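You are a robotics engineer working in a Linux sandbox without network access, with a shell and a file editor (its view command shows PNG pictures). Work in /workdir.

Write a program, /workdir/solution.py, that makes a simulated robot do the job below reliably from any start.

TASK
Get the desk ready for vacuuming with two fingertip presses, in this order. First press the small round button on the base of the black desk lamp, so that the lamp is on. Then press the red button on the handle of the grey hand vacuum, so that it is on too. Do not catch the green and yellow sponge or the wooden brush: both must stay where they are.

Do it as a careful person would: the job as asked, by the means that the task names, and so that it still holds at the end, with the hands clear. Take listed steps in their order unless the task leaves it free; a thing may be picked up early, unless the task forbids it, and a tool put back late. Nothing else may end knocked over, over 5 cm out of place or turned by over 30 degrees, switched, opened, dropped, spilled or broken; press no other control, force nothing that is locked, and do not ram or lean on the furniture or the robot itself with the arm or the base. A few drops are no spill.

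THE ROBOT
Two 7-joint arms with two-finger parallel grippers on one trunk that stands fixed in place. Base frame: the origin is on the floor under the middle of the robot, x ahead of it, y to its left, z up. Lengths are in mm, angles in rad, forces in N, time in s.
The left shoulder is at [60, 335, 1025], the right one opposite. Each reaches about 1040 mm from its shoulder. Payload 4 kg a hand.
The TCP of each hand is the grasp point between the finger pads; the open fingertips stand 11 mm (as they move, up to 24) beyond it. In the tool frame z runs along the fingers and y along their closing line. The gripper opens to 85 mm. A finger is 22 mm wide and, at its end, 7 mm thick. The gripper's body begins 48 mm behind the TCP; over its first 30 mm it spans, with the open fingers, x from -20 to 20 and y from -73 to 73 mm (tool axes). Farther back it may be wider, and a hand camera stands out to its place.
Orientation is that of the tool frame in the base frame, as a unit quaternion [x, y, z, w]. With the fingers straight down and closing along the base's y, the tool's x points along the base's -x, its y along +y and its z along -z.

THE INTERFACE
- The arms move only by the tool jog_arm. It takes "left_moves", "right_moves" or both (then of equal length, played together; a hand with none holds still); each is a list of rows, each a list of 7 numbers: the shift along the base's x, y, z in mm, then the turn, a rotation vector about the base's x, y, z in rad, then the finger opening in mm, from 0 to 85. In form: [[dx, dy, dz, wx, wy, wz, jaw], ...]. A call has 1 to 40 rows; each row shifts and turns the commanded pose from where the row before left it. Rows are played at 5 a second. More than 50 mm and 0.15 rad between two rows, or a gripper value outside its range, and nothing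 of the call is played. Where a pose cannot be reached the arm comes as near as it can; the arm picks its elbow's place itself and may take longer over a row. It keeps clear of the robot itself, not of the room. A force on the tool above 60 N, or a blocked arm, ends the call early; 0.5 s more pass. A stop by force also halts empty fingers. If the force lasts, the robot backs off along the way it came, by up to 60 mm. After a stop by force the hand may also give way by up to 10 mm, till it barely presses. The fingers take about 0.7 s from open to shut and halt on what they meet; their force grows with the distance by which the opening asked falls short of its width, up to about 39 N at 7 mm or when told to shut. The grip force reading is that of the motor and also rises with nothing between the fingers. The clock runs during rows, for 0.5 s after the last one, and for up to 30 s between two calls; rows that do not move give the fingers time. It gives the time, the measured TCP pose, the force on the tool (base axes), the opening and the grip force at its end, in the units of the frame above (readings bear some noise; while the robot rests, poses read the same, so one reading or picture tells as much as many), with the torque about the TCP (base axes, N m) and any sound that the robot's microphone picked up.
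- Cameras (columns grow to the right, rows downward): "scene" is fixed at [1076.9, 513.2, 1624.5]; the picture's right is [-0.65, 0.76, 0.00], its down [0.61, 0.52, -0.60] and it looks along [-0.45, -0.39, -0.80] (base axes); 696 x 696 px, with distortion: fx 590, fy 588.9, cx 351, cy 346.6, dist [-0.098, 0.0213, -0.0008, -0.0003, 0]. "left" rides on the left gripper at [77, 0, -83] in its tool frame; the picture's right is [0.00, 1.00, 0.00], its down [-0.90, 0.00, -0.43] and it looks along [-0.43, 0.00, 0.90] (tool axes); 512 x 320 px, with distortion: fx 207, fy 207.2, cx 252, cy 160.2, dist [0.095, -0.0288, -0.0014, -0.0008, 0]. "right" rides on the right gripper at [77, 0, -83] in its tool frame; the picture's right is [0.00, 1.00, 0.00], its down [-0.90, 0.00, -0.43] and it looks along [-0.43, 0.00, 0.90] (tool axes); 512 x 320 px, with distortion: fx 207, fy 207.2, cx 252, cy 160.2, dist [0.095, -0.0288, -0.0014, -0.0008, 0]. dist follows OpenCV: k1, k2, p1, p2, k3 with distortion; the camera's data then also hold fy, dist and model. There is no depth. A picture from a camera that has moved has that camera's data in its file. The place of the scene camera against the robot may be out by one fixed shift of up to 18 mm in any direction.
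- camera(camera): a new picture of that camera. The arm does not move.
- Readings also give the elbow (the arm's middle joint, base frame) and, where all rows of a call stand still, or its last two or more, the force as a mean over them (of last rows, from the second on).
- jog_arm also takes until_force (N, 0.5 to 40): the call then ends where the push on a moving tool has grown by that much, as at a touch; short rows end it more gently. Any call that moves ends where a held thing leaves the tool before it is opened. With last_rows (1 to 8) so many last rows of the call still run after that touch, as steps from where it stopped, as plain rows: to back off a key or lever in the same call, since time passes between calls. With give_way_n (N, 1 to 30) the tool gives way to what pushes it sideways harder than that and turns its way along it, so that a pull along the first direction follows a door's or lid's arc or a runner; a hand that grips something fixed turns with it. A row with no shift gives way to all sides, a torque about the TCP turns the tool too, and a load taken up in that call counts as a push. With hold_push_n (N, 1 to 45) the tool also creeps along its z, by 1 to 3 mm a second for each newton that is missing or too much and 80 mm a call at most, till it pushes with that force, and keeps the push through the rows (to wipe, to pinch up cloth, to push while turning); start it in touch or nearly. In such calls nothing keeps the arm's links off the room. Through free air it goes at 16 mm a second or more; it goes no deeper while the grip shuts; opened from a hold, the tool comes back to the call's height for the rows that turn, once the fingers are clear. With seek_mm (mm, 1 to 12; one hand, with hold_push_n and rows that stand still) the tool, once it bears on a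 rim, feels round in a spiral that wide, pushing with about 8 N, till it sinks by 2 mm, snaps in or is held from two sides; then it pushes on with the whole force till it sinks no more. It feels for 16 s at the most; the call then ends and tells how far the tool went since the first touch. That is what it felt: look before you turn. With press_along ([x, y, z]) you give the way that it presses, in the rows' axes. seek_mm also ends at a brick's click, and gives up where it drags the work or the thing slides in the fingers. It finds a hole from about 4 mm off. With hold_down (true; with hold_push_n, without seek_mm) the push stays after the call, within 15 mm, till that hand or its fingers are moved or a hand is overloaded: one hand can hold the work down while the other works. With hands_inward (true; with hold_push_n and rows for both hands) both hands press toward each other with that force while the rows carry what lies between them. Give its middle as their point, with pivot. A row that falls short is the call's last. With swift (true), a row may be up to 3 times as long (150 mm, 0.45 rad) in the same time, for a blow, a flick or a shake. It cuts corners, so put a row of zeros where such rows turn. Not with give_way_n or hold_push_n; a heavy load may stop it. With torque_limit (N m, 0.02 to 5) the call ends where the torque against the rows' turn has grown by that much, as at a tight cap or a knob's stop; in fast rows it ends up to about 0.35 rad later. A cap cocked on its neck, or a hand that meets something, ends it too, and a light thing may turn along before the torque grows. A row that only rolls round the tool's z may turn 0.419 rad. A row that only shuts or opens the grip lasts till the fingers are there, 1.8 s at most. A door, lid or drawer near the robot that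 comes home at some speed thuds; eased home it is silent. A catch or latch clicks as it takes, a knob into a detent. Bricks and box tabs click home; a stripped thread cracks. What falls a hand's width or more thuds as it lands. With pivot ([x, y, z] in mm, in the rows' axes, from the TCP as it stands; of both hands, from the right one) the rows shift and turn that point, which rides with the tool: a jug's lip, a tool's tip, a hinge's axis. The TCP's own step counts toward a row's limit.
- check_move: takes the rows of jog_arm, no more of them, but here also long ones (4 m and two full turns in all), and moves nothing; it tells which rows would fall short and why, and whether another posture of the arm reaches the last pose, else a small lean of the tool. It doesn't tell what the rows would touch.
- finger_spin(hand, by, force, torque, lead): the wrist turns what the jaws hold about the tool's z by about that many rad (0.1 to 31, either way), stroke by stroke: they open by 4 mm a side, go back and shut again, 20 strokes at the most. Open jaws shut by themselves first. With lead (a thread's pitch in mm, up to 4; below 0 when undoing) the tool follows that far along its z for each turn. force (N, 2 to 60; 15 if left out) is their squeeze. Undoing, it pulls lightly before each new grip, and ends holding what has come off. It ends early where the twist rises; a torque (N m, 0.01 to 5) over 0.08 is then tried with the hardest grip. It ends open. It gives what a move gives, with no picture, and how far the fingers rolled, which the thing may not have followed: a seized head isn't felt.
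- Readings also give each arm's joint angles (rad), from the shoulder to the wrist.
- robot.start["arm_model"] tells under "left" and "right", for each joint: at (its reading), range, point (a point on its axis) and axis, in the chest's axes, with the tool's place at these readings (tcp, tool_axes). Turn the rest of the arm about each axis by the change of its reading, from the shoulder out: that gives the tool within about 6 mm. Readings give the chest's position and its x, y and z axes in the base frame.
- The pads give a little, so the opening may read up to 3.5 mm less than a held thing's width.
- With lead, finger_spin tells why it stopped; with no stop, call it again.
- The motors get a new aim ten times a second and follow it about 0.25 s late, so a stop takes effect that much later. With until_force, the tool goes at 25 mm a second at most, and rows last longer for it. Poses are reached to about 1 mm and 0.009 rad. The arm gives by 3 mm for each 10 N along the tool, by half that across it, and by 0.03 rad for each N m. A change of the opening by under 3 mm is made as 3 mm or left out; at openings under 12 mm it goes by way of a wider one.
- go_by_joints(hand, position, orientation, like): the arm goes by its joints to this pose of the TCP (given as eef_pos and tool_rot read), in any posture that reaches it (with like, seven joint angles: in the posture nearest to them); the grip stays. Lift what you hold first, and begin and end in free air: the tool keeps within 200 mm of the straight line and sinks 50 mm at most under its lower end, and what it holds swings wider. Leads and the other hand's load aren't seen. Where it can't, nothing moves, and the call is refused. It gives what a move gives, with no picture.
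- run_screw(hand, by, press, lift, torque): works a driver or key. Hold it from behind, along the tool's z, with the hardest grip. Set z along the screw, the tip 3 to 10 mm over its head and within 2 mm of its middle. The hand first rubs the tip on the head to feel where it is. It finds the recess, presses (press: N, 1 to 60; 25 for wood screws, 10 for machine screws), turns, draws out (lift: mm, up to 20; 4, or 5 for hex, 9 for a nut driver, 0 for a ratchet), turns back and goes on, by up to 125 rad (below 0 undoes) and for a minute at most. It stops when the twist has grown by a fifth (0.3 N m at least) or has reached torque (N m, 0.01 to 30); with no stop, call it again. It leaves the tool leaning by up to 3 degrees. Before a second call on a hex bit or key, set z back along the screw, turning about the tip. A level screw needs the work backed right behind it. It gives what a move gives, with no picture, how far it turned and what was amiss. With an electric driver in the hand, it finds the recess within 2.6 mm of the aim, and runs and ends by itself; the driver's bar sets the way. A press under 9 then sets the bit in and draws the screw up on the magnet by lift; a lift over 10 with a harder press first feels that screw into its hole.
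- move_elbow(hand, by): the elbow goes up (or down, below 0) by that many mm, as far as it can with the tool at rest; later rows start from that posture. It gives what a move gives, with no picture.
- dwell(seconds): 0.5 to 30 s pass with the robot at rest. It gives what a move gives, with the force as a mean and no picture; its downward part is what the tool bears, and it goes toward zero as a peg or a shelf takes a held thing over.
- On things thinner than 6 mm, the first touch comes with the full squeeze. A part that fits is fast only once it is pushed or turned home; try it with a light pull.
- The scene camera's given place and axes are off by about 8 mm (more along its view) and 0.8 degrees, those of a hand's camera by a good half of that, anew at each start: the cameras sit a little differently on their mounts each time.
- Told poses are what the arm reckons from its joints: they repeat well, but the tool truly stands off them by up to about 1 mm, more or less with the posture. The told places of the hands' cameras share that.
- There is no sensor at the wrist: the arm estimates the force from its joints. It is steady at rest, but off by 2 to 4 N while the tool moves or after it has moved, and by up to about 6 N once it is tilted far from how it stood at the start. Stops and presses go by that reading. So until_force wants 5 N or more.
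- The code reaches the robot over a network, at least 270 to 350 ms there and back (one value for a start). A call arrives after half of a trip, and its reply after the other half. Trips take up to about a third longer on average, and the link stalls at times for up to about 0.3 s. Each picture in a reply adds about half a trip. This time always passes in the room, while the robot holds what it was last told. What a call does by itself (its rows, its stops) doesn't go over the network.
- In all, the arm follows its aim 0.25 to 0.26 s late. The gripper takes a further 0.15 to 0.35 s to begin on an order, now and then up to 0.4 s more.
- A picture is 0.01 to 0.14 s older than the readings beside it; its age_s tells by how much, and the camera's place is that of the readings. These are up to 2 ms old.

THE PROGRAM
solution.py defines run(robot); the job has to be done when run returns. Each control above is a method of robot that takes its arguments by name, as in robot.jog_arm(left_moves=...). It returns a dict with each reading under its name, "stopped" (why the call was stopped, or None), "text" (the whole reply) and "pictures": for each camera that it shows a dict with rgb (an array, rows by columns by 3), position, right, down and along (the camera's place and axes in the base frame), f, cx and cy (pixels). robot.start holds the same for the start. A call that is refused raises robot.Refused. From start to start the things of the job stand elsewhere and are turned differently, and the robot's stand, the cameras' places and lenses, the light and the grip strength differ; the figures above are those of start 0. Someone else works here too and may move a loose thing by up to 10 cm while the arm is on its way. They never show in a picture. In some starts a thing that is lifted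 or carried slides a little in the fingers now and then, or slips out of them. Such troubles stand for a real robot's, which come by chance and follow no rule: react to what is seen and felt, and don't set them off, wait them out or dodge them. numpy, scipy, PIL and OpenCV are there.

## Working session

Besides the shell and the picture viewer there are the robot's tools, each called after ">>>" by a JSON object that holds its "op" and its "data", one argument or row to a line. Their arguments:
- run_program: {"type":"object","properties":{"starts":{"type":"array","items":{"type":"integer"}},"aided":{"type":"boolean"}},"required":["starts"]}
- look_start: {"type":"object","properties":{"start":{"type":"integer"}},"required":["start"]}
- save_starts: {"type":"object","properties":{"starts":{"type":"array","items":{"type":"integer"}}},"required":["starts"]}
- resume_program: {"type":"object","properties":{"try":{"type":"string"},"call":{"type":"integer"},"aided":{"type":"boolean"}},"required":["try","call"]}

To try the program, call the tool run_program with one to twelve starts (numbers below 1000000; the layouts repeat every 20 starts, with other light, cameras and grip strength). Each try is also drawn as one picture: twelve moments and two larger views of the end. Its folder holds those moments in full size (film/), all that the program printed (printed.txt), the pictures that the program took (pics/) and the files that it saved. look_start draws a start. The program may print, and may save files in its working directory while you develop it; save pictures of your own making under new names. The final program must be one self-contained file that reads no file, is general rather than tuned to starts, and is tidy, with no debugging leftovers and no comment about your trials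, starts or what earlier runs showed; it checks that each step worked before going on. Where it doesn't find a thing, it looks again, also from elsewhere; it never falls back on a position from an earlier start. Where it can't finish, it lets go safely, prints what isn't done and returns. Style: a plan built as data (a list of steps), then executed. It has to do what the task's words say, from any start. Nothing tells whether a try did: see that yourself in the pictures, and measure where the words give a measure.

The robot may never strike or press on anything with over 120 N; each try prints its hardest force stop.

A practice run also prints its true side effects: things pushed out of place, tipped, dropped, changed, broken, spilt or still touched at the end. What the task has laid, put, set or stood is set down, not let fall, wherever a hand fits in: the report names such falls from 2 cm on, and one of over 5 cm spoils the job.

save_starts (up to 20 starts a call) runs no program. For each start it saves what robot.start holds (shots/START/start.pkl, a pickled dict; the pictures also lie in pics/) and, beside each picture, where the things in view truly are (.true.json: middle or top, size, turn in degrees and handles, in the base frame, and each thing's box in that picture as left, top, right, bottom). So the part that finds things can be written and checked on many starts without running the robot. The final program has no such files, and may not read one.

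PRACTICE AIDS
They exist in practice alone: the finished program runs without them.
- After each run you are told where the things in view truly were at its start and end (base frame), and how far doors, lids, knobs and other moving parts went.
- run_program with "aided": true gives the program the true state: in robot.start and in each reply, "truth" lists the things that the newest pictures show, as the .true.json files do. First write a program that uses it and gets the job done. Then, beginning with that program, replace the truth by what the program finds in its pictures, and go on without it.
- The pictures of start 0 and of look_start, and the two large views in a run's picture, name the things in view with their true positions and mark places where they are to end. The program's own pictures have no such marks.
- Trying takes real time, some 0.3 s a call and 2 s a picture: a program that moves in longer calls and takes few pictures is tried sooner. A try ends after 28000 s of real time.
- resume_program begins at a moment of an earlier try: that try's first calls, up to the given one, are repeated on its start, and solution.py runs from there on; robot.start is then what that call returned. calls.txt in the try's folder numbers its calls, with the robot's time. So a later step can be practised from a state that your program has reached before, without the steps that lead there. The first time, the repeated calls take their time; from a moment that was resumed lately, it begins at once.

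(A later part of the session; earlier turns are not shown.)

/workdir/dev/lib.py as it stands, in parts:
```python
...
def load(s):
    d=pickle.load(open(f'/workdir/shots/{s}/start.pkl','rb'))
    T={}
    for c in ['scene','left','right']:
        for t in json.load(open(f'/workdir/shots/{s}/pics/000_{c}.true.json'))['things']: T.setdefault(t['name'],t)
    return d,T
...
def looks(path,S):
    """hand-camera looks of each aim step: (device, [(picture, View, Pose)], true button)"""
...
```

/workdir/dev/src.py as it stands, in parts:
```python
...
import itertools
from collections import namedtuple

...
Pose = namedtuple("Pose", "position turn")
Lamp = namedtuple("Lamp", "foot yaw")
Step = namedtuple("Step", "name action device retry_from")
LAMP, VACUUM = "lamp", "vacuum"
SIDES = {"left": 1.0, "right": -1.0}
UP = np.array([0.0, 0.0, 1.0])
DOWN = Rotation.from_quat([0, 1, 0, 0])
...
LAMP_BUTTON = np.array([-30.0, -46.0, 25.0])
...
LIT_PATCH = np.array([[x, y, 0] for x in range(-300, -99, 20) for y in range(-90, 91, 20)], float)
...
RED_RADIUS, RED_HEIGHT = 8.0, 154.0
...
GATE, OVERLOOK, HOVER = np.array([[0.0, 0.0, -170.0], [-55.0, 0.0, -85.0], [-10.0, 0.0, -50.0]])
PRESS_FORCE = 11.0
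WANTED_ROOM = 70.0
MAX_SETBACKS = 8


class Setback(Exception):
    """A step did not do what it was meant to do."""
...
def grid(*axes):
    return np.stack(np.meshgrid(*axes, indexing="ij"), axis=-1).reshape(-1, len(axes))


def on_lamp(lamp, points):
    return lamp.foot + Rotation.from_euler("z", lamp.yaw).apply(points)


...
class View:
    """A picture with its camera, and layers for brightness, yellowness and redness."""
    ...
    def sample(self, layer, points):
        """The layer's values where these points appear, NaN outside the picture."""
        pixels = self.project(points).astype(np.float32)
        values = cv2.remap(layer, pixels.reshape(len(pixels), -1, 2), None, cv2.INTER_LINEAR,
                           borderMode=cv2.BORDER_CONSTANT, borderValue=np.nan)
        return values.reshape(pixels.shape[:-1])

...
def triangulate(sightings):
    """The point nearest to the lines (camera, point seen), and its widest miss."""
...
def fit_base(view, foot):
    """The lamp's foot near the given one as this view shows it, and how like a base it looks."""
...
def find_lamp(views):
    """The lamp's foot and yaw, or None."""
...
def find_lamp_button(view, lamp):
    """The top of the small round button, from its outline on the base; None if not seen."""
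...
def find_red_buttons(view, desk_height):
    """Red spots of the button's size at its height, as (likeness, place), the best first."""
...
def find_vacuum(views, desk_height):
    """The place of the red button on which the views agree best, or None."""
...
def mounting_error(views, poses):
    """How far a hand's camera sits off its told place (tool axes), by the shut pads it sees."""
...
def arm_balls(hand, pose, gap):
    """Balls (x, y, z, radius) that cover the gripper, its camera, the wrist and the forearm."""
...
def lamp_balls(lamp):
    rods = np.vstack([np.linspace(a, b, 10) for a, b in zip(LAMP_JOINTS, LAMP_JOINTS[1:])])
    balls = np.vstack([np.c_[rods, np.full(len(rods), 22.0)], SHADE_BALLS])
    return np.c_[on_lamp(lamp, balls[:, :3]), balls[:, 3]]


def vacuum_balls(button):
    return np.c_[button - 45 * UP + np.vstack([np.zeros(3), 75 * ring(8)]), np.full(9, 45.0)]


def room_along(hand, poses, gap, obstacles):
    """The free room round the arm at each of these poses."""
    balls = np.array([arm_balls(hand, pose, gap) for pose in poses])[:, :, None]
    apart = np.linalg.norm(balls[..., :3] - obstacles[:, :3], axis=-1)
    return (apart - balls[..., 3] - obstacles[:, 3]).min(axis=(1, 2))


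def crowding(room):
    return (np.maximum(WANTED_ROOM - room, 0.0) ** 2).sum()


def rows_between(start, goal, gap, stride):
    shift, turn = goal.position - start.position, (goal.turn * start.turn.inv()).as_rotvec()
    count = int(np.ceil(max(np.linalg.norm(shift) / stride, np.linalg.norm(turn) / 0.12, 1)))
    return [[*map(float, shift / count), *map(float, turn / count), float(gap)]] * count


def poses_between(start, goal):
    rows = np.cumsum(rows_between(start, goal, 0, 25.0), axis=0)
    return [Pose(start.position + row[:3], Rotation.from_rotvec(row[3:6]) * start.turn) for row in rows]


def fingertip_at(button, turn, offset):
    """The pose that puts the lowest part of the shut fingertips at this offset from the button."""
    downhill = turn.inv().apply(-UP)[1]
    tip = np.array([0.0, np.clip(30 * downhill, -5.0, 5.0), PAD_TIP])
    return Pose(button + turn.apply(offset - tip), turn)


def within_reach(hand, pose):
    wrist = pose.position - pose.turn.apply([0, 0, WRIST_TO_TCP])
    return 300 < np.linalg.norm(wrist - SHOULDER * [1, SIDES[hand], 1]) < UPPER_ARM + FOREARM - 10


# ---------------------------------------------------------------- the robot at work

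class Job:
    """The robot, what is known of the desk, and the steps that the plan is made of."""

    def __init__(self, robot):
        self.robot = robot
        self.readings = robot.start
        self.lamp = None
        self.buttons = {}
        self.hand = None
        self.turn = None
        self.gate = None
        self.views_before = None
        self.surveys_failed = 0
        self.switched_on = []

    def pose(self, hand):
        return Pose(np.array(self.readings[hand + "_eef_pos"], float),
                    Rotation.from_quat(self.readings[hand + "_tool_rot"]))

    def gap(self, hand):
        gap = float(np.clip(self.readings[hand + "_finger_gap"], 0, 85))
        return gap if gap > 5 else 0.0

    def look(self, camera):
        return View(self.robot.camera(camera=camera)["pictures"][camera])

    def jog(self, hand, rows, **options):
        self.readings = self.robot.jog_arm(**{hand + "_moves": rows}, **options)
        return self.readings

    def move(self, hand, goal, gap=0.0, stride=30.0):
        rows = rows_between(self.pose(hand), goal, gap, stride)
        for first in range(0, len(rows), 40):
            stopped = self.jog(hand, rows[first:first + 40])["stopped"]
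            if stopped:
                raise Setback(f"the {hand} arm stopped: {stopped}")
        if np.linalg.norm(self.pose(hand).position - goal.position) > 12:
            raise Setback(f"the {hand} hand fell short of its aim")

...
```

```bash
cd /workdir; cat dev/tail.py; cat dev/lib.py; cat dev/t_coarse.py dev/t_plan.py dev/t_yaw.py; cat dev/a2.py dev/a3.py
```

```text
import pickle as _pk
_run = run
class _Log:
    def __init__(s, robot):
        s.r = robot; s.start = robot.start; s.Refused = robot.Refused; s.log = [('start', 'start', {}, robot.start)]; s.step = ''
    def __getattr__(s, name):
        def call(**kw):
            r = getattr(s.r, name)(**kw); s.log.append((s.step, name, kw, r))
            if r.get('heard') or r.get('stopped'): print('  ', s.step, 'heard', r.get('heard'), (r.get('stopped') or '')[:32])
            return r
        return call
def run(robot):
    L = _Log(robot)
    for n in ('survey', 'approach', 'aim', 'press', 'check_light', 'withdraw'):
        def wrap(f, n=n):
            def g(job, dev):
                L.step = n + ':' + dev
                f(job, dev)
                if n in ('survey', 'aim'): print('  ', L.step, job.buttons[dev].round(1), 'yaw', round(float(np.degrees(job.lamp.yaw)), 1))
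                if n == 'approach': print('  ', L.step, job.hand, (job.turn * DOWN.inv()).as_euler('xyz', degrees=True).round())
            return g
        setattr(Job, n, wrap(getattr(Job, n)))
    try: _run(L)
    finally: _pk.dump(L.log, open('log.pkl', 'wb'))
import pickle, json, numpy as np, cv2
def load(s):
    d=pickle.load(open(f'/workdir/shots/{s}/start.pkl','rb'))
    T={}
    for c in ['scene','left','right']:
        for t in json.load(open(f'/workdir/shots/{s}/pics/000_{c}.true.json'))['things']: T.setdefault(t['name'],t)
    return d,T
def axes(p): return np.array([p['right'],p['down'],p['along']],float)
def proj(p,X):
    X=np.asarray(X,float); c=(X-p['position'])@axes(p).T
    x,y=c[...,0]/c[...,2],c[...,1]/c[...,2]; k1,k2,p1,p2,k3=p['dist']; r=x*x+y*y
    g=1+k1*r+k2*r*r+k3*r**3
    return np.stack([p['f']*(x*g+2*p1*x*y+p2*(r+2*x*x))+p['cx'],p['fy']*(y*g+p1*(r+2*y*y)+2*p2*x*y)+p['cy']],-1)
def ray(p,uv):
    K=np.array([[p['f'],0,p['cx']],[0,p['fy'],p['cy']],[0,0,1]])
    n=cv2.undistortPoints(np.array(uv,float).reshape(-1,1,2),K,np.array(p['dist'],float)).reshape(-1,2)
    d=np.c_[n,np.ones(len(n))]@axes(p); return d/np.linalg.norm(d,axis=1,keepdims=True)
def pics(run):
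    out={}
    for tag,r in pickle.load(open(f'/workdir/runs/{run}/log.pkl','rb')):
        for c,p in r.get('pictures',{}).items(): out[tag]=p
    return out
def montage(ims,cols,path,labels=None):
    h=max(i.shape[0] for i in ims); w=max(i.shape[1] for i in ims); rows=-(-len(ims)//cols)
    M=np.zeros((rows*h,cols*w,3),'u1')
    for k,i in enumerate(ims):
        if i.ndim==2: i=np.dstack([i]*3)
        i=np.ascontiguousarray(i.astype('u1'))
        if labels: cv2.putText(i,str(labels[k]),(3,13),0,.45,(255,0,255),1)
        M[k//cols*h:k//cols*h+i.shape[0],k%cols*w:k%cols*w+i.shape[1]]=i
    cv2.imwrite(path,M[...,::-1])
def gam(i,g=.6): return (255*(np.clip(i,0,255)/255.)**g).astype('u1')
import glob,sys
from scipy.spatial.transform import Rotation as Rot
def looks(path,S):
    """hand-camera looks of each aim step: (device, [(picture, View, Pose)], true button)"""
    log=pickle.load(open(path+'/log.pkl','rb')); out=[]; last=None; prev=None
    s=int(path.split('start')[-1])%20; _,T=load(s)
    tr={'lamp':np.array(T['desk lamp switch']['handles'][0]),'vacuum':np.array(T['hand vacuum power button']['handles'][0])}
    for step,name,kw,r in log:
        if 'left_eef_pos' in r: last=r
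        if step.startswith('aim'):
            if prev!=step: out.append((step[4:],[],tr[step[4:]]))
            if name=='camera' and kw['camera']!='scene':
                c=kw['camera']; p=r['pictures'][c]
                out[-1][1].append((p,S.View(p),S.Pose(np.array(last[c+'_eef_pos']),Rot.from_quat(last[c+'_tool_rot']))))
        prev=step
    return out
import sys,time; sys.path.insert(0,'/workdir')
from lib import *
import solution as S
for s in range(int(sys.argv[1]),int(sys.argv[2])):
    d,T=load(s); t=time.time()
    b=np.array(T['desk lamp switch']['centre'])+[30,46,0]; b[2]=750; v=np.array(T['hand vacuum power button']['handles'][0])
    V=[S.View(d['pictures'][c]) for c in('scene','left','right')]
    fits=[S.find_base(x) for x in V]; t=time.time()
    L=S.find_lamp(V); t=time.time()-t
    r=S.find_vacuum(V,L.foot[2]) if L else None
    print(s,' '.join(f'{sc:.2f}/{np.linalg.norm(f-b):4.0f}' for f,sc in fits),'|',L and ((L.foot-b).round().tolist(),int(np.degrees(L.yaw).round())),'red',None if r is None else (r-v).round(),[[(round(float(k),2),int(np.linalg.norm(p-v))) for k,p in S.find_red_buttons(x,750)] for x in V],f'{t:.1f}s')
import sys,time,os; sys.path.insert(0,'/workdir')
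from lib import *
import solution as S
class R: pass
for s in range(0,20):
    d,T=load(s); r=R(); r.start=d; j=S.Job(r); t=time.time()
    b=np.array(T['desk lamp switch']['handles'][0]); j.lamp=S.Lamp(b+[30,46,-25],0.); j.buttons={'lamp':b,'vacuum':np.array(T['hand vacuum power button']['handles'][0])}
    out=[]
    for dev in('lamp','vacuum'):
        h,turn=j.stances(dev)[0]; g=S.fingertip_at(j.buttons[dev],turn,S.GATE)
        room=S.room_along(h,[S.fingertip_at(j.buttons[dev],turn,o) for o in(S.GATE,S.OVERLOOK,S.HOVER,np.zeros(3))],0,j.obstacles(h,dev))
        c,w=j.route(h,g); st=j.pose(h)
        rr=[S.room_along(h,S.poses_between(a,c),85,j.obstacles(h)).min().round() for a,c in((st,w),(w,g))]
        out.append(f"{h} {(turn*S.DOWN.inv()).as_euler('xyz',degrees=True).round()[[0,2]]} {room.round()} via {w.position} {S.room_along(h,[st],85,j.obstacles(h)).round()} {rr[0]} {rr[1]}")
    print(s,*out,f'{time.time()-t:.1f}',sep=' | ')
import sys,time,os; sys.path.insert(0,'/workdir')
from lib import *
import solution as S
fb=S.find_base
for s in range(int(sys.argv[1]),int(sys.argv[2])):
    d,T=load(s)
    b=np.array(T['desk lamp switch']['centre'])+[30,46,0]; b[2]=750
    V=[S.View(d['pictures'][c]) for c in('scene','left','right')]
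    fits={id(x):fb(x) for x in V}; S.find_base=lambda v:fits[id(v)]
    L=S.find_lamp(V); yaws=np.radians(np.arange(-180.,180))
    o=[]
    for v in V:
        foot=fits[id(v)][0]
        sc=np.max([S.arm_likeness(v, foot + k * S.unit(foot - v.position), yaws) for k in np.arange(-18,19,6)],axis=0)
        o.append(f'{sc.argmax()-180:4d}:{sc.max():.2f}/{sc[abs(yaws)>.35].max():.2f}')
    print(s,L and ((L.foot-b).round().tolist(),int(np.degrees(L.yaw).round())),*o)
from lib import *
import src as S
np.set_printoptions(suppress=True,linewidth=200)
res={'lamp':[],'vacuum':[]}; raw={'lamp':[],'vacuum':[]}; ft=[]
for path in sorted(glob.glob('../runs/'+sys.argv[1])):
    for dev,L,b in looks(path,S):
        si=[]
        for p,V,P in L:
            if dev=='lamp':
                f,l=S.fit_base(V,b+[30,46,-25]); pl=S.find_lamp_button(V,S.Lamp(f,0.))
            else: pl=S.find_red_buttons(V,750)[0][1]
            si.append((V.position,pl))
        x,m=S.triangulate(si)
        if np.linalg.norm(x-b)>20: continue
        e=S.mounting_error([l[1] for l in L],[l[2] for l in L]); e1=np.array([S.mounting_error([l[1]],[l[2]]) for l in L])
        c=P.turn.inv().apply(b-x); res[dev].append(c-e); raw[dev].append(c)
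        if dev=='lamp': ft.append(np.r_[f-x+[-30,-46,25]])
        print(path[-8:],dev,'need',c.round(1),'pads',e.round(1),'res',(c-e).round(1),'miss',m.round(1),'single sd',e1.std(0).round(1))
for k in res: print(k,'raw',np.mean(raw[k],0).round(1),np.std(raw[k],0).round(1),'res',np.mean(res[k],0).round(1),np.std(res[k],0).round(1))
print('model button - triangulated',np.mean(ft,0).round(1),np.std(ft,0).round(1))
from lib import *
import src as S
np.set_printoptions(suppress=True,linewidth=200)
for path in sorted(glob.glob('../runs/'+sys.argv[1])):
    o=[]
    for dev,L,b in looks(path,S):
        for p,V,P in L:
            if dev=='vacuum':
                u,v=V.project(b).astype(int); m=np.ones(V.redness.shape,bool); m[v-20:v+20,u-20:u+20]=0
                o.append(f'{V.redness[v-5:v+5,u-5:u+5].max():.2f}/{np.percentile(V.redness[m],99.5):.2f}')
            else:
                f,l=S.fit_base(V,b+[30,46,-25])
                loc={}
                def tr(fr,ev,arg):
                    if fr.f_code.co_name=='find_lamp_button':
                        if ev=='return': loc.update(fr.f_locals)
                        return tr
                sys.settrace(tr); S.find_lamp_button(V,S.Lamp(f,0.)); sys.settrace(None)
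                sc,pl=loc['scores'],loc['places']; far=np.linalg.norm(pl-pl[sc.argmax()],axis=1)>6
                o.append(f'[{l:.2f} {sc.max():.2f} {sc[far].max():.2f} {np.median(sc):.2f}]')
    print(path[-7:],*o)
```

View /workdir/start0/pics/000_scene.png

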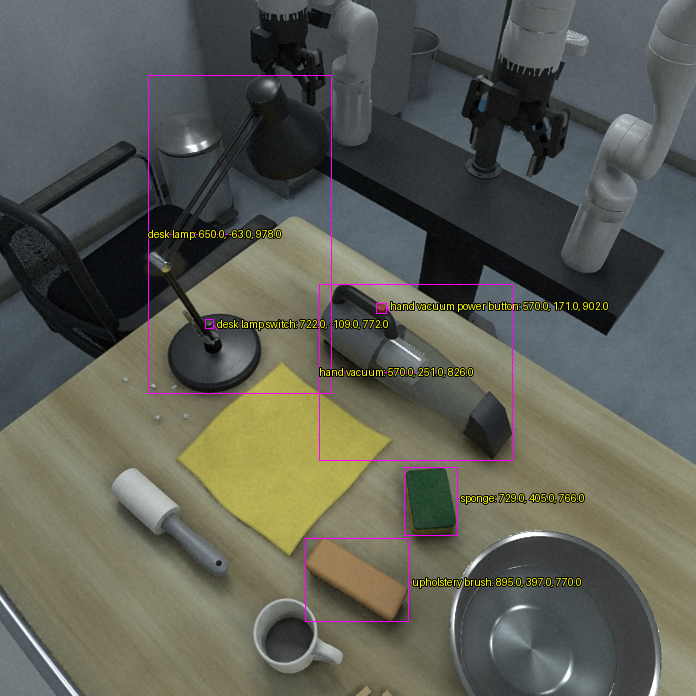

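```bash
cd /workdir; ls runs | tail -40; d=$(ls -d runs/006_* | head -1); ls $d; cat $d/calls.txt; cat $d/printed.txt; cat shots/0/pics/000_scene.true.json | python3 -c "
import json,sys
for t in json.load(sys.stdin)['things']: print(t)"
```

```text
002_start0
003_start16
006_start1
006_start11
006_start14
006_start17
006_start19
006_start2
006_start23
006_start30
006_start4
006_start5
006_start7
006_start8
007_start30
calls.txt
film
film.png
log.pkl
pics
printed.txt
solution.py
1 0.2 s camera
2 0.8 s camera
3 1.4 s camera
4 8.3 s jog_arm
5 13.4 s jog_arm
6 13.8 s camera
7 15.9 s jog_arm
8 16.2 s camera
9 18.0 s jog_arm
10 18.4 s camera
11 19.1 s camera
12 20.8 s jog_arm
13 29.9 s jog_arm
14 31.2 s jog_arm
15 31.5 s camera
16 32.1 s camera
17 34.0 s jog_arm
18 34.3 s camera
19 35.0 s camera
20 35.5 s camera
21 39.8 s jog_arm
22 40.2 s camera
23 42.3 s jog_arm
24 42.7 s camera
25 44.4 s jog_arm
26 44.8 s camera
27 45.5 s camera
28 47.1 s jog_arm
29 54.7 s jog_arm
30 56.2 s jog_arm
31 56.5 s camera
32 57.1 s camera
33 59.7 s jog_arm
34 64.7 s jog_arm
35 65.0 s camera
36 65.6 s camera
37 66.1 s camera
38 71.1 s jog_arm
39 71.5 s camera
40 73.5 s jog_arm
41 73.9 s camera
42 75.5 s jog_arm
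43 75.9 s camera
44 77.4 s jog_arm
45 84.0 s jog_arm
46 85.8 s jog_arm
47 90.0 s jog_arm
   survey:lamp [ 727.9 -107.8  757.3] yaw -2.0
   approach:lamp right [ 30.   0. -15.]
   aim:lamp [ 702.2 -129.3  816. ] yaw 22.5
Could not see that the lamp is lit: the lamp does not light the desk
   survey:lamp [ 725.3 -107.8  759.7] yaw -2.0
   approach:lamp right [ 30.   0. -15.]
   aim:lamp [ 717.2 -110.7  778.2] yaw 1.5
   press:lamp heard click 
   survey:vacuum [583.2 167.3 879.3] yaw -2.0
   approach:vacuum left [0. 0. 0.]
   aim:vacuum [565.6 171.5 903.3] yaw -2.0
   press:vacuum heard click 
The lamp and the vacuum are on, and the hands are clear.
{'name': 'desk lamp switch', 'centre': [722.0, -109.0, 772.0], 'handles': [[722.0, -109.0, 775.0]], 'moves': 'slides', 'axis': [0.0, 0.0, -1.0], 'now': -0.0, 'shut_open': [0.0, 2.0], 'box': [205, 319, 213, 328]}
{'name': 'hand vacuum power button', 'centre': [570.0, 171.0, 902.0], 'handles': [[570.0, 171.0, 904.0]], 'moves': 'slides', 'axis': [0.0, -0.02, -1.0], 'now': -0.0, 'shut_open': [0.0, 2.0], 'box': [376, 303, 386, 313]}
{'name': 'sponge', 'centre': [729.0, 405.0, 766.0], 'corners': [[782.0, 416.0, 753.0], [739.0, 458.0, 753.0], [676.0, 394.0, 767.0], [719.0, 352.0, 753.0]], 'top_z': 782.0, 'box': [404, 467, 457, 535]}
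{'name': 'upholstery brush', 'centre': [895.0, 397.0, 770.0], 'size': [145.0, 52.0, 41.0], 'yaw': 99.0, 'tilt': 0, 'foot_top_z': [750.0, 791.0], 'box': [305, 538, 408, 621]}
{'name': 'desk lamp', 'centre': [650.0, -63.0, 978.0], 'size': [170.0, 374.0, 456.0], 'yaw': -90.0, 'tilt': 0, 'foot_top_z': [750.0, 1206.0], 'box': [148, 75, 331, 393]}
{'name': 'hand vacuum', 'centre': [570.0, 251.0, 826.0], 'size': [381.0, 104.0, 154.0], 'yaw': -90.0, 'tilt': 1, 'foot_top_z': [746.0, 906.0], 'handles': [[570.0, 128.0, 888.0]], 'box': [319, 284, 512, 460]}
```

```bash
cd /workdir; cp dev/src.py dev/src_old.py; python3 - <<'EOF'
s=open('dev/src.py').read()
head=s[:s.index('# ---------------------------------------------------------------- the robot at work')]
head=head.replace('''def rows_between(start, goal, gap, stride):
    shift, turn = goal.position - start.position, (goal.turn * start.turn.inv()).as_rotvec()
    count = int(np.ceil(max(np.linalg.norm(shift) / stride, np.linalg.norm(turn) / 0.12, 1)))
    return [[*map(float, shift / count), *map(float, turn / count), float(gap)]] * count
''','''def rows_between(start, goal, gap, stride, swing=0.12):
    shift, turn = goal.position - start.position, (goal.turn * start.turn.inv()).as_rotvec()
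    count = int(np.ceil(max(np.linalg.norm(shift) / stride, np.linalg.norm(turn) / swing, 1)))
    return [[*map(float, shift / count), *map(float, turn / count), float(gap)]] * count
''')
head=head.replace('from collections import namedtuple','from collections import Counter, namedtuple')
head=head.replace('''PRESS_FORCE = 11.0
''','''PRESS_FORCE, PRESS_START, PRESS_STROKE = 11.0, 12.0, 30
''')
body='''# ---------------------------------------------------------------- the robot at work

class Job:
    """The robot, what is known of the desk, and the steps that the plan is made of."""

    def __init__(self, robot):
        self.robot = robot
        self.readings = robot.start
        self.lamp = None
        self.buttons = {}
        self.surveys_failed = 0
        self.device = self.hand = self.turn = self.gate = None
        self.views_before = None
        self.clicks = Counter()

    def pose(self, hand):
        return Pose(np.array(self.readings[hand + "_eef_pos"], float),
                    Rotation.from_quat(self.readings[hand + "_tool_rot"]))

    def gap(self, hand):
        gap = float(np.clip(self.readings[hand + "_finger_gap"], 0, 85))
        return gap if gap > 5 else 0.0

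    def look(self, camera):
        return View(self.robot.camera(camera=camera)["pictures"][camera])

    def jog(self, hand, rows, **options):
        self.readings = self.robot.jog_arm(**{hand + "_moves": rows}, **options)
        self.clicks[self.device] += str(self.readings.get("heard")).count("click")
        return self.readings["stopped"]

    def move(self, hand, goal, gap=0.0, stride=30.0):
        rows = rows_between(self.pose(hand), goal, gap, stride)
        for first in range(0, len(rows), 40):
            stopped = self.jog(hand, rows[first:first + 40])
            if stopped:
                raise Setback(f"the {hand} arm stopped: {stopped}")
        if np.linalg.norm(self.pose(hand).position - goal.position) > 12:
            raise Setback(f"the {hand} hand fell short of its aim")

    def follow(self, hand, way):
        """Go along the way; the fingers shut on its last leg."""
        for waypoint in way[:-1]:
            self.move(hand, waypoint, self.gap(hand))
        self.move(hand, way[-1])

    def can_follow(self, hand, way):
        rows = [row for start, goal in zip([self.pose(hand), *way], way)
                for row in rows_between(start, goal, self.gap(hand), 150.0, 0.5)]
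        return "fall short" not in self.robot.check_move(**{hand + "_moves": rows})["text"]

    def obstacles(self, hand, leave_out=None):
        other = "left" if hand == "right" else "right"
        balls = [lamp_balls(self.lamp), arm_balls(other, self.pose(other), self.gap(other))]
        if VACUUM in self.buttons and leave_out != VACUUM:
            balls.append(vacuum_balls(self.buttons[VACUUM]))
        return np.vstack(balls)

    def route(self, hand, goal, beyond=()):
        """The roomiest short way to the goal from which the arm also reaches the poses beyond, or None."""
        start, obstacles, gap = self.pose(hand), self.obstacles(hand), self.gap(hand)
        least_room = min(15.0, room_along(hand, [start], gap, obstacles)[0] - 3)
        places = grid([290.0, 380.0, 480.0], SIDES[hand] * np.arange(150.0, 560, 100),
                      self.lamp.foot[2] + np.array([300.0, 390.0, 480.0]))
        options = []
        for way in [[goal]] + [[Pose(place, start.turn), goal] for place in places]:
            poses = [pose for leg in zip([start, *way], way) for pose in poses_between(*leg)]
            room = room_along(hand, poses, gap, obstacles)
            if room.min() >= least_room:
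                options.append((crowding(room) + 25 * len(room), way))
        options.sort(key=lambda option: option[0])
        return next((way for _, way in options[:6] if self.can_follow(hand, [*way, *beyond])), None)

    def stances(self, device):
        """The (hand, turn, poses) that can press this button, the roomiest and most upright first."""
        options = []
        for hand, roll, lean in itertools.product(SIDES, range(-90, 91, 15), range(-30, 31, 5)):
            turn = Rotation.from_euler("xz", [lean, roll], degrees=True) * DOWN
            poses = [fingertip_at(self.buttons[device], turn, offset)
                     for offset in (GATE, OVERLOOK, HOVER, np.zeros(3))]
            if not all(within_reach(hand, pose) for pose in poses):
                continue
            room = room_along(hand, poses, 0.0, self.obstacles(hand, leave_out=device))
            if room.min() > 3:
                crossing = max(-SIDES[hand] * self.buttons[device][1], 0.0)
                cost = crowding(room) + 4 * lean ** 2 + 0.5 * roll ** 2 + 10 * crossing
                options.append((cost, hand, turn, poses))
        return [option[1:] for option in sorted(options, key=lambda option: option[0])]

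    def way_to(self, device):
        """Choose the hand and its turn for this button; give its way to the gate over the button."""
        for hand, turn, (gate, *beyond) in self.stances(device)[:8]:
            way = self.route(hand, gate, beyond)
            if way is not None:
                self.device, self.hand, self.turn = device, hand, turn
                return way
        raise Setback(f"no hand can get at the {device}'s button")

    def sight(self, device, expected):
        """Look at the button with the working hand: (view, place seen)."""
        view = self.look(self.hand)
        if device == LAMP:
            foot, likeness = fit_base(view, self.lamp.foot)
            place = find_lamp_button(view, Lamp(foot, self.lamp.yaw)) if likeness > 0.45 else None
            if place is not None:
                yaw = np.arctan2(*(place - foot)[1::-1]) - np.arctan2(*LAMP_BUTTON[1::-1])
                self.lamp = Lamp(foot, yaw)
        else:
            place = next((place for _, place in find_red_buttons(view, expected[2] - RED_HEIGHT)
                          if np.linalg.norm(place - expected) < 45), None)
        if place is None:
            raise Setback(f"the {device}'s button is not where it was expected")
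        return view, place

    def back_out(self):
        """Draw the working hand back from the button, the way it came in."""
        if self.gate is not None:
            self.move(self.hand, self.gate)
            self.gate = None

    def look_from_elsewhere(self):
        """Draw both hands back, out of the scene camera's way, to see the desk from other places."""
        aside, pitch, swivel = LOOKOUTS[(self.surveys_failed - 1) % len(LOOKOUTS)]
        for hand, side in SIDES.items():
            here = self.pose(hand)
            lookout = Pose(np.array([LOOKOUT_X, side * aside, LOOKOUT_Z]),
                           Rotation.from_euler("yz", [pitch, side * swivel]) * DOWN)
            if self.lamp is None:
                way = [Pose(np.array([LOOKOUT_X, *here.position[1:]]), here.turn), lookout]
                way = way if self.can_follow(hand, way) else None
            else:
                way = self.route(hand, lookout)
            if way is not None:
                self.follow(hand, way)

    # The steps of the plan.

    def survey(self, device):
        """Find the lamp and the vacuum's button in all three cameras."""
        if self.surveys_failed:
            self.look_from_elsewhere()
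        views = [self.look(camera) for camera in ("scene", *SIDES)]
        lamp = find_lamp(views)
        red = find_vacuum(views, lamp.foot[2]) if lamp else None
        if lamp:
            self.lamp = lamp
            self.buttons[LAMP] = on_lamp(lamp, LAMP_BUTTON)
        if red is not None:
            self.buttons[VACUUM] = red
        if lamp is None or (device == VACUUM and red is None):
            self.surveys_failed += 1
            raise Setback(f"the {VACUUM if lamp else LAMP} was not found")
        self.surveys_failed = 0

    def stand_off(self, device):
        """Go the first part of the way, to where the hand is still far from everything."""
        for waypoint in self.way_to(device)[:-1]:
            self.move(self.hand, waypoint, self.gap(self.hand))

    def approach(self, device):
        way = self.way_to(device)
        self.follow(self.hand, way)
        self.gate = way[-1]

    def aim(self, device):
        """Close in on the button, and fix its place from three looks."""
        place, views, poses, lines = self.buttons[device], [], [], []
        for offset in (GATE, OVERLOOK, HOVER):
            if views:
                self.move(self.hand, fingertip_at(self.buttons[device], self.turn, offset), stride=20.0)
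            view, seen = self.sight(device, place)
            views.append(view)
            poses.append(self.pose(self.hand))
            lines.append((view.position, seen))
            place, miss = triangulate(lines) if len(lines) > 1 else (seen, 0.0)
            if miss > 3.5 or np.linalg.norm(place - seen) > (12 if device == LAMP else 50):
                raise Setback(f"the looks at the {device}'s button disagree")
            self.buttons[device] = place + self.turn.apply(mounting_error(views, poses))
        if device == LAMP:
            self.views_before = [self.look("scene"), views[-1]]

    def press(self, device):
        """Lower the fingertip slowly till the button pushes back, and lift it again."""
        hover = self.pose(self.hand)
        poised = fingertip_at(self.buttons[device] + PRESS_START * UP, self.turn, np.zeros(3))
        self.move(self.hand, poised, stride=10.0)
        self.jog(self.hand, [[0, 0, -1.0, 0, 0, 0, 0]] * PRESS_STROKE, until_force=PRESS_FORCE)
        for goal in (poised, hover):
            self.jog(self.hand, rows_between(self.pose(self.hand), goal, 0.0, 10.0))

    def check_light(self, device):
        """The desk under the shade has to look warmer than before the press."""
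        patch = on_lamp(self.lamp, LIT_PATCH)
        changes = []
        for before, after in zip(self.views_before, (self.look("scene"), self.look(self.hand))):
            change = after.sample(after.warmth, patch) - before.sample(before.warmth, patch)
            if np.isfinite(change).sum() > 10:
                changes.append(np.nanmean(change))
        if max(changes, key=abs, default=0.0) < 0.05:
            raise Setback(f"the {device} does not light the desk")

    def check_click(self, device):
        """Each click turns the switch over, so an odd number of them leaves it on."""
        if self.clicks[device] % 2 == 0:
            raise Setback(f"the {device}'s button has not clicked on")

    def withdraw(self, device):
        """Back out to the gate, which is clear of everything, and on to the robot's side if there is a way."""
        self.back_out()
        rest = Pose(np.array([330.0, SIDES[self.hand] * 400.0, self.lamp.foot[2] + 380.0]), DOWN)
        way = self.route(self.hand, rest)
        if way is not None:
            self.follow(self.hand, way)


def build_plan():
    """The steps in their order; each names the step to go back to if it fails."""
    plan = []
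    for device, check in ((LAMP, Job.check_light), (VACUUM, Job.check_click)):
        find, clear = f"find the {device}", f"take the hand clear of the {device}"
        plan += [Step(find, Job.survey, device, find),
                 Step(f"start toward the {device}", Job.stand_off, device, find),
                 Step(f"see where the {device} is now", Job.survey, device, find),
                 Step(f"bring the hand over the {device}'s button", Job.approach, device, find),
                 Step(f"aim at the {device}'s button", Job.aim, device, find),
                 Step(f"press the {device}'s button", Job.press, device, find),
                 Step(f"make sure that the {device} is on", check, device, find),
                 Step(clear, Job.withdraw, device, clear)]
    return plan


def run(robot):
    job, plan = Job(robot), build_plan()
    names = [step.name for step in plan]
    index = setbacks = 0
    while index < len(plan) and setbacks <= MAX_SETBACKS:
        step = plan[index]
        try:
            step.action(job, step.device)
            index += 1
        except (Setback, robot.Refused) as why:
            print(f"Could not {step.name}: {why}")
            index, setbacks = names.index(step.retry_from), setbacks + 1
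            try:
                job.back_out()
            except (Setback, robot.Refused) as why:
                print(f"Could not back out: {why}")
    if index < len(plan):
        print("Not done: " + "; ".join(names[index:]))
    else:
        print("The lamp and the vacuum are on, and the hands are clear.")
'''
head=head.replace('''WANTED_ROOM = 70.0
MAX_SETBACKS = 8
''','''
# Where the hands go for another look: x and z, and in turn (y aside, pitch, swivel outward).
LOOKOUT_X, LOOKOUT_Z = 300.0, 1200.0
LOOKOUTS = [(400.0, -0.35, -0.4), (250.0, -0.45, 0.0), (480.0, -0.25, 0.1)]

WANTED_ROOM = 70.0
MAX_SETBACKS = 10
''')
open('dev/src.py','w').write(head+body)
t=open('dev/tail.py').read()
t=t.replace("('survey', 'approach', 'aim', 'press', 'check_light', 'withdraw')","('survey', 'stand_off', 'approach', 'aim', 'press', 'check_light', 'check_click', 'withdraw')")
t=t.replace("            return r\n","            if name == 'check_move' and 'every row' not in r['text']: print('  ', s.step, r['text'][:110].replace(chr(10), ' '))\n            return r\n")
t=t.replace("if n == 'approach': print('  ', L.step, job.hand,","if n == 'stand_off': print('  ', L.step, job.pose(job.hand).position)\n                if n == 'approach': print('  ', L.step, job.hand,")
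open('dev/tail.py','w').write(t)
EOF
cat dev/src.py dev/tail.py > solution.py; python3 -c "import solution"; cd dev; python3 - <<'EOF'
import pickle
for e in pickle.load(open('../runs/007_start30/log.pkl','rb')) if __import__('os').path.exists('../runs/007_start30/log.pkl') else []:
    print(e[:2] if len(e)>2 else e[0], {k:str(v)[:300] for k,v in e[-1].items() if k in('text',)} if 'check' in str(e[:2]) else '')
EOF
cat ../runs/007_start30/printed.txt | cut -c1-400 | head -30; nproc
```

```text
{'stopped': None, 'text': 'every row is in reach', 'every row is in reach': '', 'pictures': {}}
{'stopped': None, 'text': 'right hand would fall short: row 1 (row 1: joint 6, 7 at its end (1 is at the shoulder); short by 139.0 mm and 0.0 rad; no clear posture reaches the last pose from here; it does with the tool turned by [-0.262, 0.0, 0.0] rad about the base axes)', 'right hand would fall short': 'row 1 (row 1: joint 6, 7 at its end (1 is at the shoulder); short by 139.0 mm and 0.0 rad; no
{'stopped': None, 'text': 'right hand would fall short: row 6, 7, 8 (row 6: joint 6, 7 at its end (1 is at the shoulder); short by 25.0 mm and 0.0 rad; no clear posture reaches the last pose from here; it does with the tool turned by [-0.262, 0.0, 0.0] rad about the base axes)', 'right hand would fall short': 'row 6, 7, 8 (row 6: joint 6, 7 at its end (1 is at the shoulder); short by 25.0 mm and 0
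930.9 -0.3 None
929.9 -0.4 None
928.1 1.0 None
927.7 1.5 None
926.2 3.2 click
926.0 4.9 None
925.9 6.6 None
925.9 8.0 None
925.8 9.5 None
925.8 10.6 None
925.7 12.0 None
925.8 10.7 None
925.9 7.7 None
926.0 4.9 None
926.4 2.8 None
928.3 1.6 None
930.6 1.8 None
932.6 1.9 None
double 'click, click'
2
```

```bash
cd /workdir/dev; for a in 0 15 30 45; do (python3 t_coarse.py $a $((a+15)) > /tmp/coarse_$a.txt 2>&1 &) ; done; sleep 200; cat /tmp/coarse_0.txt /tmp/coarse_15.txt /tmp/coarse_30.txt /tmp/coarse_45.txt | cut -c1-200
```

```text
(no output)
```

```bash
sleep 120; cat /tmp/coarse_0.txt /tmp/coarse_15.txt /tmp/coarse_30.txt /tmp/coarse_45.txt | cut -c1-200; ps aux | grep t_coarse | head
```

```text
0 0.95/  27 0.64/  68 0.96/   7 | ([5.0, -14.0, 8.0], -2) red [ 1. -9.  8.] [[(0.34, 24)], [(0.46, 4)], [(0.39, 4)]] 6.9s
1 0.95/  25 0.65/   2 0.96/   4 | ([6.0, -1.0, -12.0], -2) red [  8.  -3. -12.] [[(0.4, 39)], [(0.47, 6)], [(0.41, 11)]] 9.5s
2 0.87/  18 0.74/   7 0.66/  14 | ([-4.0, 2.0, -4.0], -1) red [-3.  1. -4.] [[(0.34, 1)], [(0.48, 2)], [(0.43, 14)]] 6.5s
3 0.95/  28 0.55/   9 0.95/   9 | ([7.0, 4.0, -15.0], -2) red [ 11.   2. -15.] [[(0.44, 24)], [(0.46, 2)], [(0.46, 2)]] 8.1s
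4 1.00/  15 0.59/ 401 0.97/  14 | ([-1.0, -9.0, -10.0], 0) red [  5.  -5. -10.] [[(0.39, 5)], [(0.46, 2)], []] 9.6s
5 0.81/  24 0.60/   8 0.49/  98 | ([1.0, 11.0, -6.0], 1) red [ 9. -4. -6.] [[(0.26, 25)], [(0.48, 3)], []] 10.0s
6 0.96/  22 0.67/  56 0.98/   9 | ([2.0, -2.0, -7.0], 0) red [ 8. -2. -7.] [[(0.41, 28)], [(0.46, 2)], [(0.45, 12)]] 6.7s
7 0.86/  19 0.70/  10 0.50/  11 | ([6.0, -0.0, -3.0], 0) red [ 7. -1. -3.] [[(0.42, 20)], [(0.47, 4)], [(0.42, 2)]] 7.1s
8 0.90/  20 0.79/   7 0.93/   7 | ([6.0, -3.0, -5.0], 1) red [ 2. -1. -5.] [[(0.48, 6)], [(0.44, 3)], [(0.42, 9)]] 8.7s
9 0.96/  19 0.55/   9 0.52/  46 | ([12.0, 10.0, 12.0], 1) red [-6.  4. 12.] [[(0.39, 18)], [(0.48, 13)], []] 7.0s
10 0.78/  14 0.54/  97 0.95/  18 | ([4.0, -2.0, -1.0], 0) red [-5. -4. -1.] [[(0.47, 6)], [(0.5, 3)], [(0.42, 18)]] 8.2s
11 0.93/   8 0.72/   9 0.97/  15 | ([-1.0, 1.0, -10.0], 0) red [ -3.  -2. -10.] [[(0.4, 13)], [(0.41, 6)], [(0.39, 17)]] 7.5s
12 0.92/  25 0.63/   8 0.93/  13 | ([4.0, -5.0, -8.0], -2) red [ 9. -5. -8.] [[(0.42, 30)], [(0.43, 6)], [(0.46, 12)]] 7.4s
13 0.89/  14 0.66/  43 0.71/   4 | ([-11.0, -3.0, 7.0], -1) red [ -7. -11.   7.] [[(0.41, 15)], [(0.38, 9)], [(0.42, 7)]] 7.8s
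14 0.92/  16 0.56/  58 0.94/   8 | ([-3.0, 3.0, -3.0], 1) red [-1.  9. -3.] [[(0.35, 18)], [(0.42, 11)], [(0.44, 3)]] 6.0s
15 0.78/  27 0.72/  18 0.84/   7 | ([6.0, -7.0, 10.0], -1) red [  3. -13.  10.] [[(0.45, 20)], [(0.45, 7)], [(0.44, 5)]] 9.1s
16 0.90/  20 0.75/   7 0.72/   5 | ([-5.0, -1.0, -3.0], 1) red [-8. -1. -3.] [[(0.41, 19)], [(0.47, 6)], [(0.4, 5)]] 8.7s
17 0.87/  19 0.64/   6 0.92/  13 | ([11.0, -7.0, -6.0], 0) red [ 7. -6. -6.] [[(0.32, 25)], [(0.46, 3)], [(0.47, 17)]] 7.9s
18 0.96/  24 0.65/  45 0.59/   7 | ([-18.0, -5.0, -16.0], -4) red [ -1.  -4. -16.] [[(0.35, 22)], [(0.43, 1)], []] 7.2s
19 0.87/  17 0.68/   6 0.70/   8 | ([-1.0, 1.0, 4.0], 1) red [-8. -3.  4.] [[(0.37, 11)], [(0.5, 7)], [(0.42, 6)]] 7.4s
20 0.79/   3 0.80/   5 0.83/   7 | ([3.0, -2.0, -2.0], 1) red [-1. -4. -2.] [[(0.31, 10)], [(0.47, 3)], [(0.36, 8)]] 8.3s
21 0.89/  14 0.62/  17 0.95/   4 | ([-7.0, 3.0, -4.0], -1) red [-5.  4. -4.] [[(0.44, 5)], [(0.42, 7)], [(0.41, 8)]] 8.2s
22 0.94/  17 0.80/   4 0.68/  10 | ([6.0, -2.0, 5.0], -1) red [ 1. -3.  5.] [[(0.39, 9)], [(0.5, 2)], [(0.39, 1)]] 8.2s
23 0.95/  22 0.63/   9 0.77/   7 | ([-6.0, 4.0, -4.0], 1) red [-6.  0. -4.] [[(0.36, 15)], [(0.48, 10)], [(0.42, 3)]] 8.8s
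24 0.93/  32 0.65/  10 0.67/  13 | ([32.0, -2.0, -2.0], 1) red [17. -2. -2.] [[(0.35, 35)], [(0.45, 3)], []] 3.9s
25 0.88/  23 0.56/  13 0.59/  26 | ([22.0, -6.0, -1.0], -4) red [ 9.  1. -1.] [[(0.33, 28)], [(0.47, 10)], []] 7.4s
26 0.77/  10 0.83/   6 0.75/  14 | ([3.0, -4.0, -1.0], 0) red [-2. -7. -1.] [[(0.48, 3)], [(0.41, 3)], [(0.42, 17)]] 8.4s
27 0.93/  14 0.71/   4 0.93/  10 | ([0.0, -3.0, 5.0], 1) red [-1. -6.  5.] [[(0.42, 20)], [(0.5, 1)], [(0.48, 10)]] 8.9s
28 0.93/   9 0.77/  13 0.95/   9 | ([-5.0, 5.0, -2.0], 0) red [-5.  1. -2.] [[(0.42, 5)], [(0.46, 7)], [(0.41, 11)]] 8.6s
29 0.88/  21 0.60/   7 0.91/  12 | ([-3.0, -1.0, 7.0], -1) red [-10.  -6.   7.] [[(0.43, 13)], [(0.48, 6)], [(0.46, 6)]] 7.4s
30 0.89/  14 0.70/   8 0.92/  13 | ([-2.0, 3.0, -9.0], 2) red [-2.  3. -9.] [[(0.38, 13)], [(0.42, 8)], [(0.45, 16)]] 7.4s
31 0.84/  21 0.74/  11 0.97/   4 | ([7.0, -4.0, 4.0], 0) red [ 1. -6.  4.] [[(0.44, 10)], [(0.44, 6)], [(0.46, 6)]] 5.9s
32 0.91/  26 0.57/  11 0.50/ 234 | ([-13.0, -21.0, -7.0], -5) red [ -8. -10.  -7.] [[(0.41, 26)], [(0.46, 14)], []] 6.0s
33 0.92/  19 0.76/   6 0.93/   5 | ([6.0, 3.0, -4.0], 0) red [10. -0. -4.] [[(0.36, 34)], [(0.49, 2)], [(0.43, 6)]] 9.1s
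34 0.94/  28 0.62/  42 0.96/   4 | ([-3.0, -2.0, -13.0], 5) red [  5.   8. -13.] [[(0.42, 21)], [(0.41, 6)], [(0.46, 1)]] 8.0s
35 0.91/  23 0.72/  20 0.95/   9 | ([-9.0, -5.0, 8.0], 0) red [-13. -12.   8.] [[(0.46, 21)], [(0.48, 4)], [(0.45, 13)]] 7.7s
36 0.91/  33 0.64/   6 0.81/   7 | ([10.0, -17.0, -3.0], -2) red [ 4. -9. -3.] [[(0.41, 28)], [(0.44, 6)], [(0.4, 9)]] 7.1s
37 0.90/  20 0.73/   8 0.83/  10 | ([1.0, 1.0, -8.0], 0) red [ 4. -1. -8.] [[(0.42, 8)], [(0.45, 4)], [(0.4, 12)]] 7.4s
38 0.82/  23 0.61/  75 0.95/   5 | ([4.0, 12.0, -2.0], 2) red [ 4. 10. -2.] [[(0.47, 19)], [(0.43, 5)], [(0.41, 9)]] 6.5s
39 0.84/  25 0.79/   9 0.71/  12 | ([5.0, -3.0, 8.0], 4) red [-6. -6.  8.] [[(0.41, 15)], [(0.49, 5)], [(0.38, 13)]] 8.0s
40 0.96/  20 0.72/   8 0.80/   7 | ([-4.0, 3.0, -5.0], 0) red [-6.  1. -5.] [[(0.36, 12)], [(0.46, 9)], [(0.41, 10)]] 8.7s
41 0.96/  11 0.75/   5 0.85/  11 | ([-5.0, 2.0, -0.0], 0) red [-9. -2. -0.] [[(0.4, 9)], [(0.48, 3)], [(0.42, 14)]] 8.9s
42 0.95/  15 0.75/   8 0.66/  15 | ([-5.0, 4.0, -7.0], 1) red [-3.  0. -7.] [[(0.39, 1)], [(0.47, 9)], [(0.38, 12)]] 9.3s
43 0.83/  41 0.60/  15 0.97/  12 | ([19.0, 9.0, 5.0], -3) red [4. 1. 5.] [[(0.51, 33)], [(0.44, 10)], [(0.44, 6)]] 8.2s
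44 0.91/  45 0.56/  86 0.96/  14 | ([-22.0, 10.0, -13.0], 0) red [-16.   6. -13.] [[(0.43, 38)], [(0.44, 13)], [(0.39, 16)]] 8.5s
45 0.75/  21 0.51/ 146 0.95/  15 | ([8.0, 9.0, 1.0], -1) red [-4.  4.  1.] [[(0.46, 15)], [(0.43, 13)], [(0.41, 9)]] 8.7s
46 0.92/  24 0.60/ 136 0.95/  11 | ([-0.0, 1.0, -13.0], -6) red [  1.  -2. -13.] [[], [(0.43, 16)], [(0.42, 14)]] 11.2s
47 0.91/  27 0.77/   7 0.50/  18 | ([-1.0, -10.0, -11.0], -2) red [  5.  -5. -11.] [[(0.41, 27)], [(0.44, 6)], [(0.4, 24)]] 9.1s
48 0.92/  30 0.76/  12 0.81/   6 | ([8.0, -2.0, 7.0], 3) red [ 4. -7.  7.] [[(0.29, 23)], [(0.46, 3)], [(0.38, 2)]] 6.9s
49 0.92/  22 0.59/ 387 0.94/   3 | ([3.0, -8.0, -7.0], 0) red [  5. -15.  -7.] [[(0.36, 37)], [(0.38, 8)], []] 7.6s
50 0.85/  24 0.65/  77 0.92/   4 | ([8.0, -8.0, -3.0], -5) red [ 3. -3. -3.] [[(0.49, 11)], [(0.47, 4)], [(0.43, 4)]] 6.8s
51 0.91/  15 0.60/  47 0.97/   9 | ([7.0, -2.0, 3.0], 1) red [-3. -6.  3.] [[(0.42, 9)], [(0.45, 12)], [(0.41, 2)]] 7.5s
52 0.76/  24 0.46/  69 0.96/   5 | ([-8.0, -11.0, -1.0], -1) red [-4. -7. -1.] [[(0.43, 20)], [(0.39, 6)], [(0.46, 1)]] 7.5s
53 0.97/  22 0.60/  52 0.88/  12 | ([-8.0, 2.0, 1.0], 1) red [-12.  -6.   1.] [[(0.33, 21)], [(0.46, 6)], [(0.43, 12)]] 7.2s
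54 0.94/  25 0.60/  17 0.97/   7 | ([6.0, 3.0, -12.0], 0) red [ 10.   2. -12.] [[(0.43, 26)], [(0.47, 4)], [(0.44, 5)]] 6.7s
55 0.90/  16 0.76/   9 0.96/   6 | ([-2.0, -3.0, 5.0], -2) red [-6. -7.  5.] [[(0.46, 6)], [(0.47, 9)], [(0.42, 5)]] 8.6s
56 0.97/  18 0.83/  10 0.95/  14 | ([3.0, 9.0, -2.0], 0) red [ 5. 15. -2.] [[(0.42, 29)], [(0.45, 6)], []] 9.2s
57 0.92/  32 0.76/  11 0.96/   7 | ([-7.0, -1.0, -12.0], 5) red [ -3.  -1. -12.] [[(0.42, 17)], [(0.46, 6)], [(0.43, 9)]] 8.7s
58 0.91/  32 0.75/  13 0.92/   4 | ([0.0, -13.0, 1.0], -3) red [  1. -15.   1.] [[(0.43, 35)], [(0.45, 11)], [(0.39, 5)]] 7.8s
59 0.90/  22 0.78/  12 0.90/   5 | ([2.0, 0.0, -5.0], -1) red [10. -5. -5.] [[(0.42, 20)], [(0.48, 3)], []] 3.6s
agent     2696  0.0  0.0   4320  2632 ?        S    00:36   0:00 grep t_coarse
```

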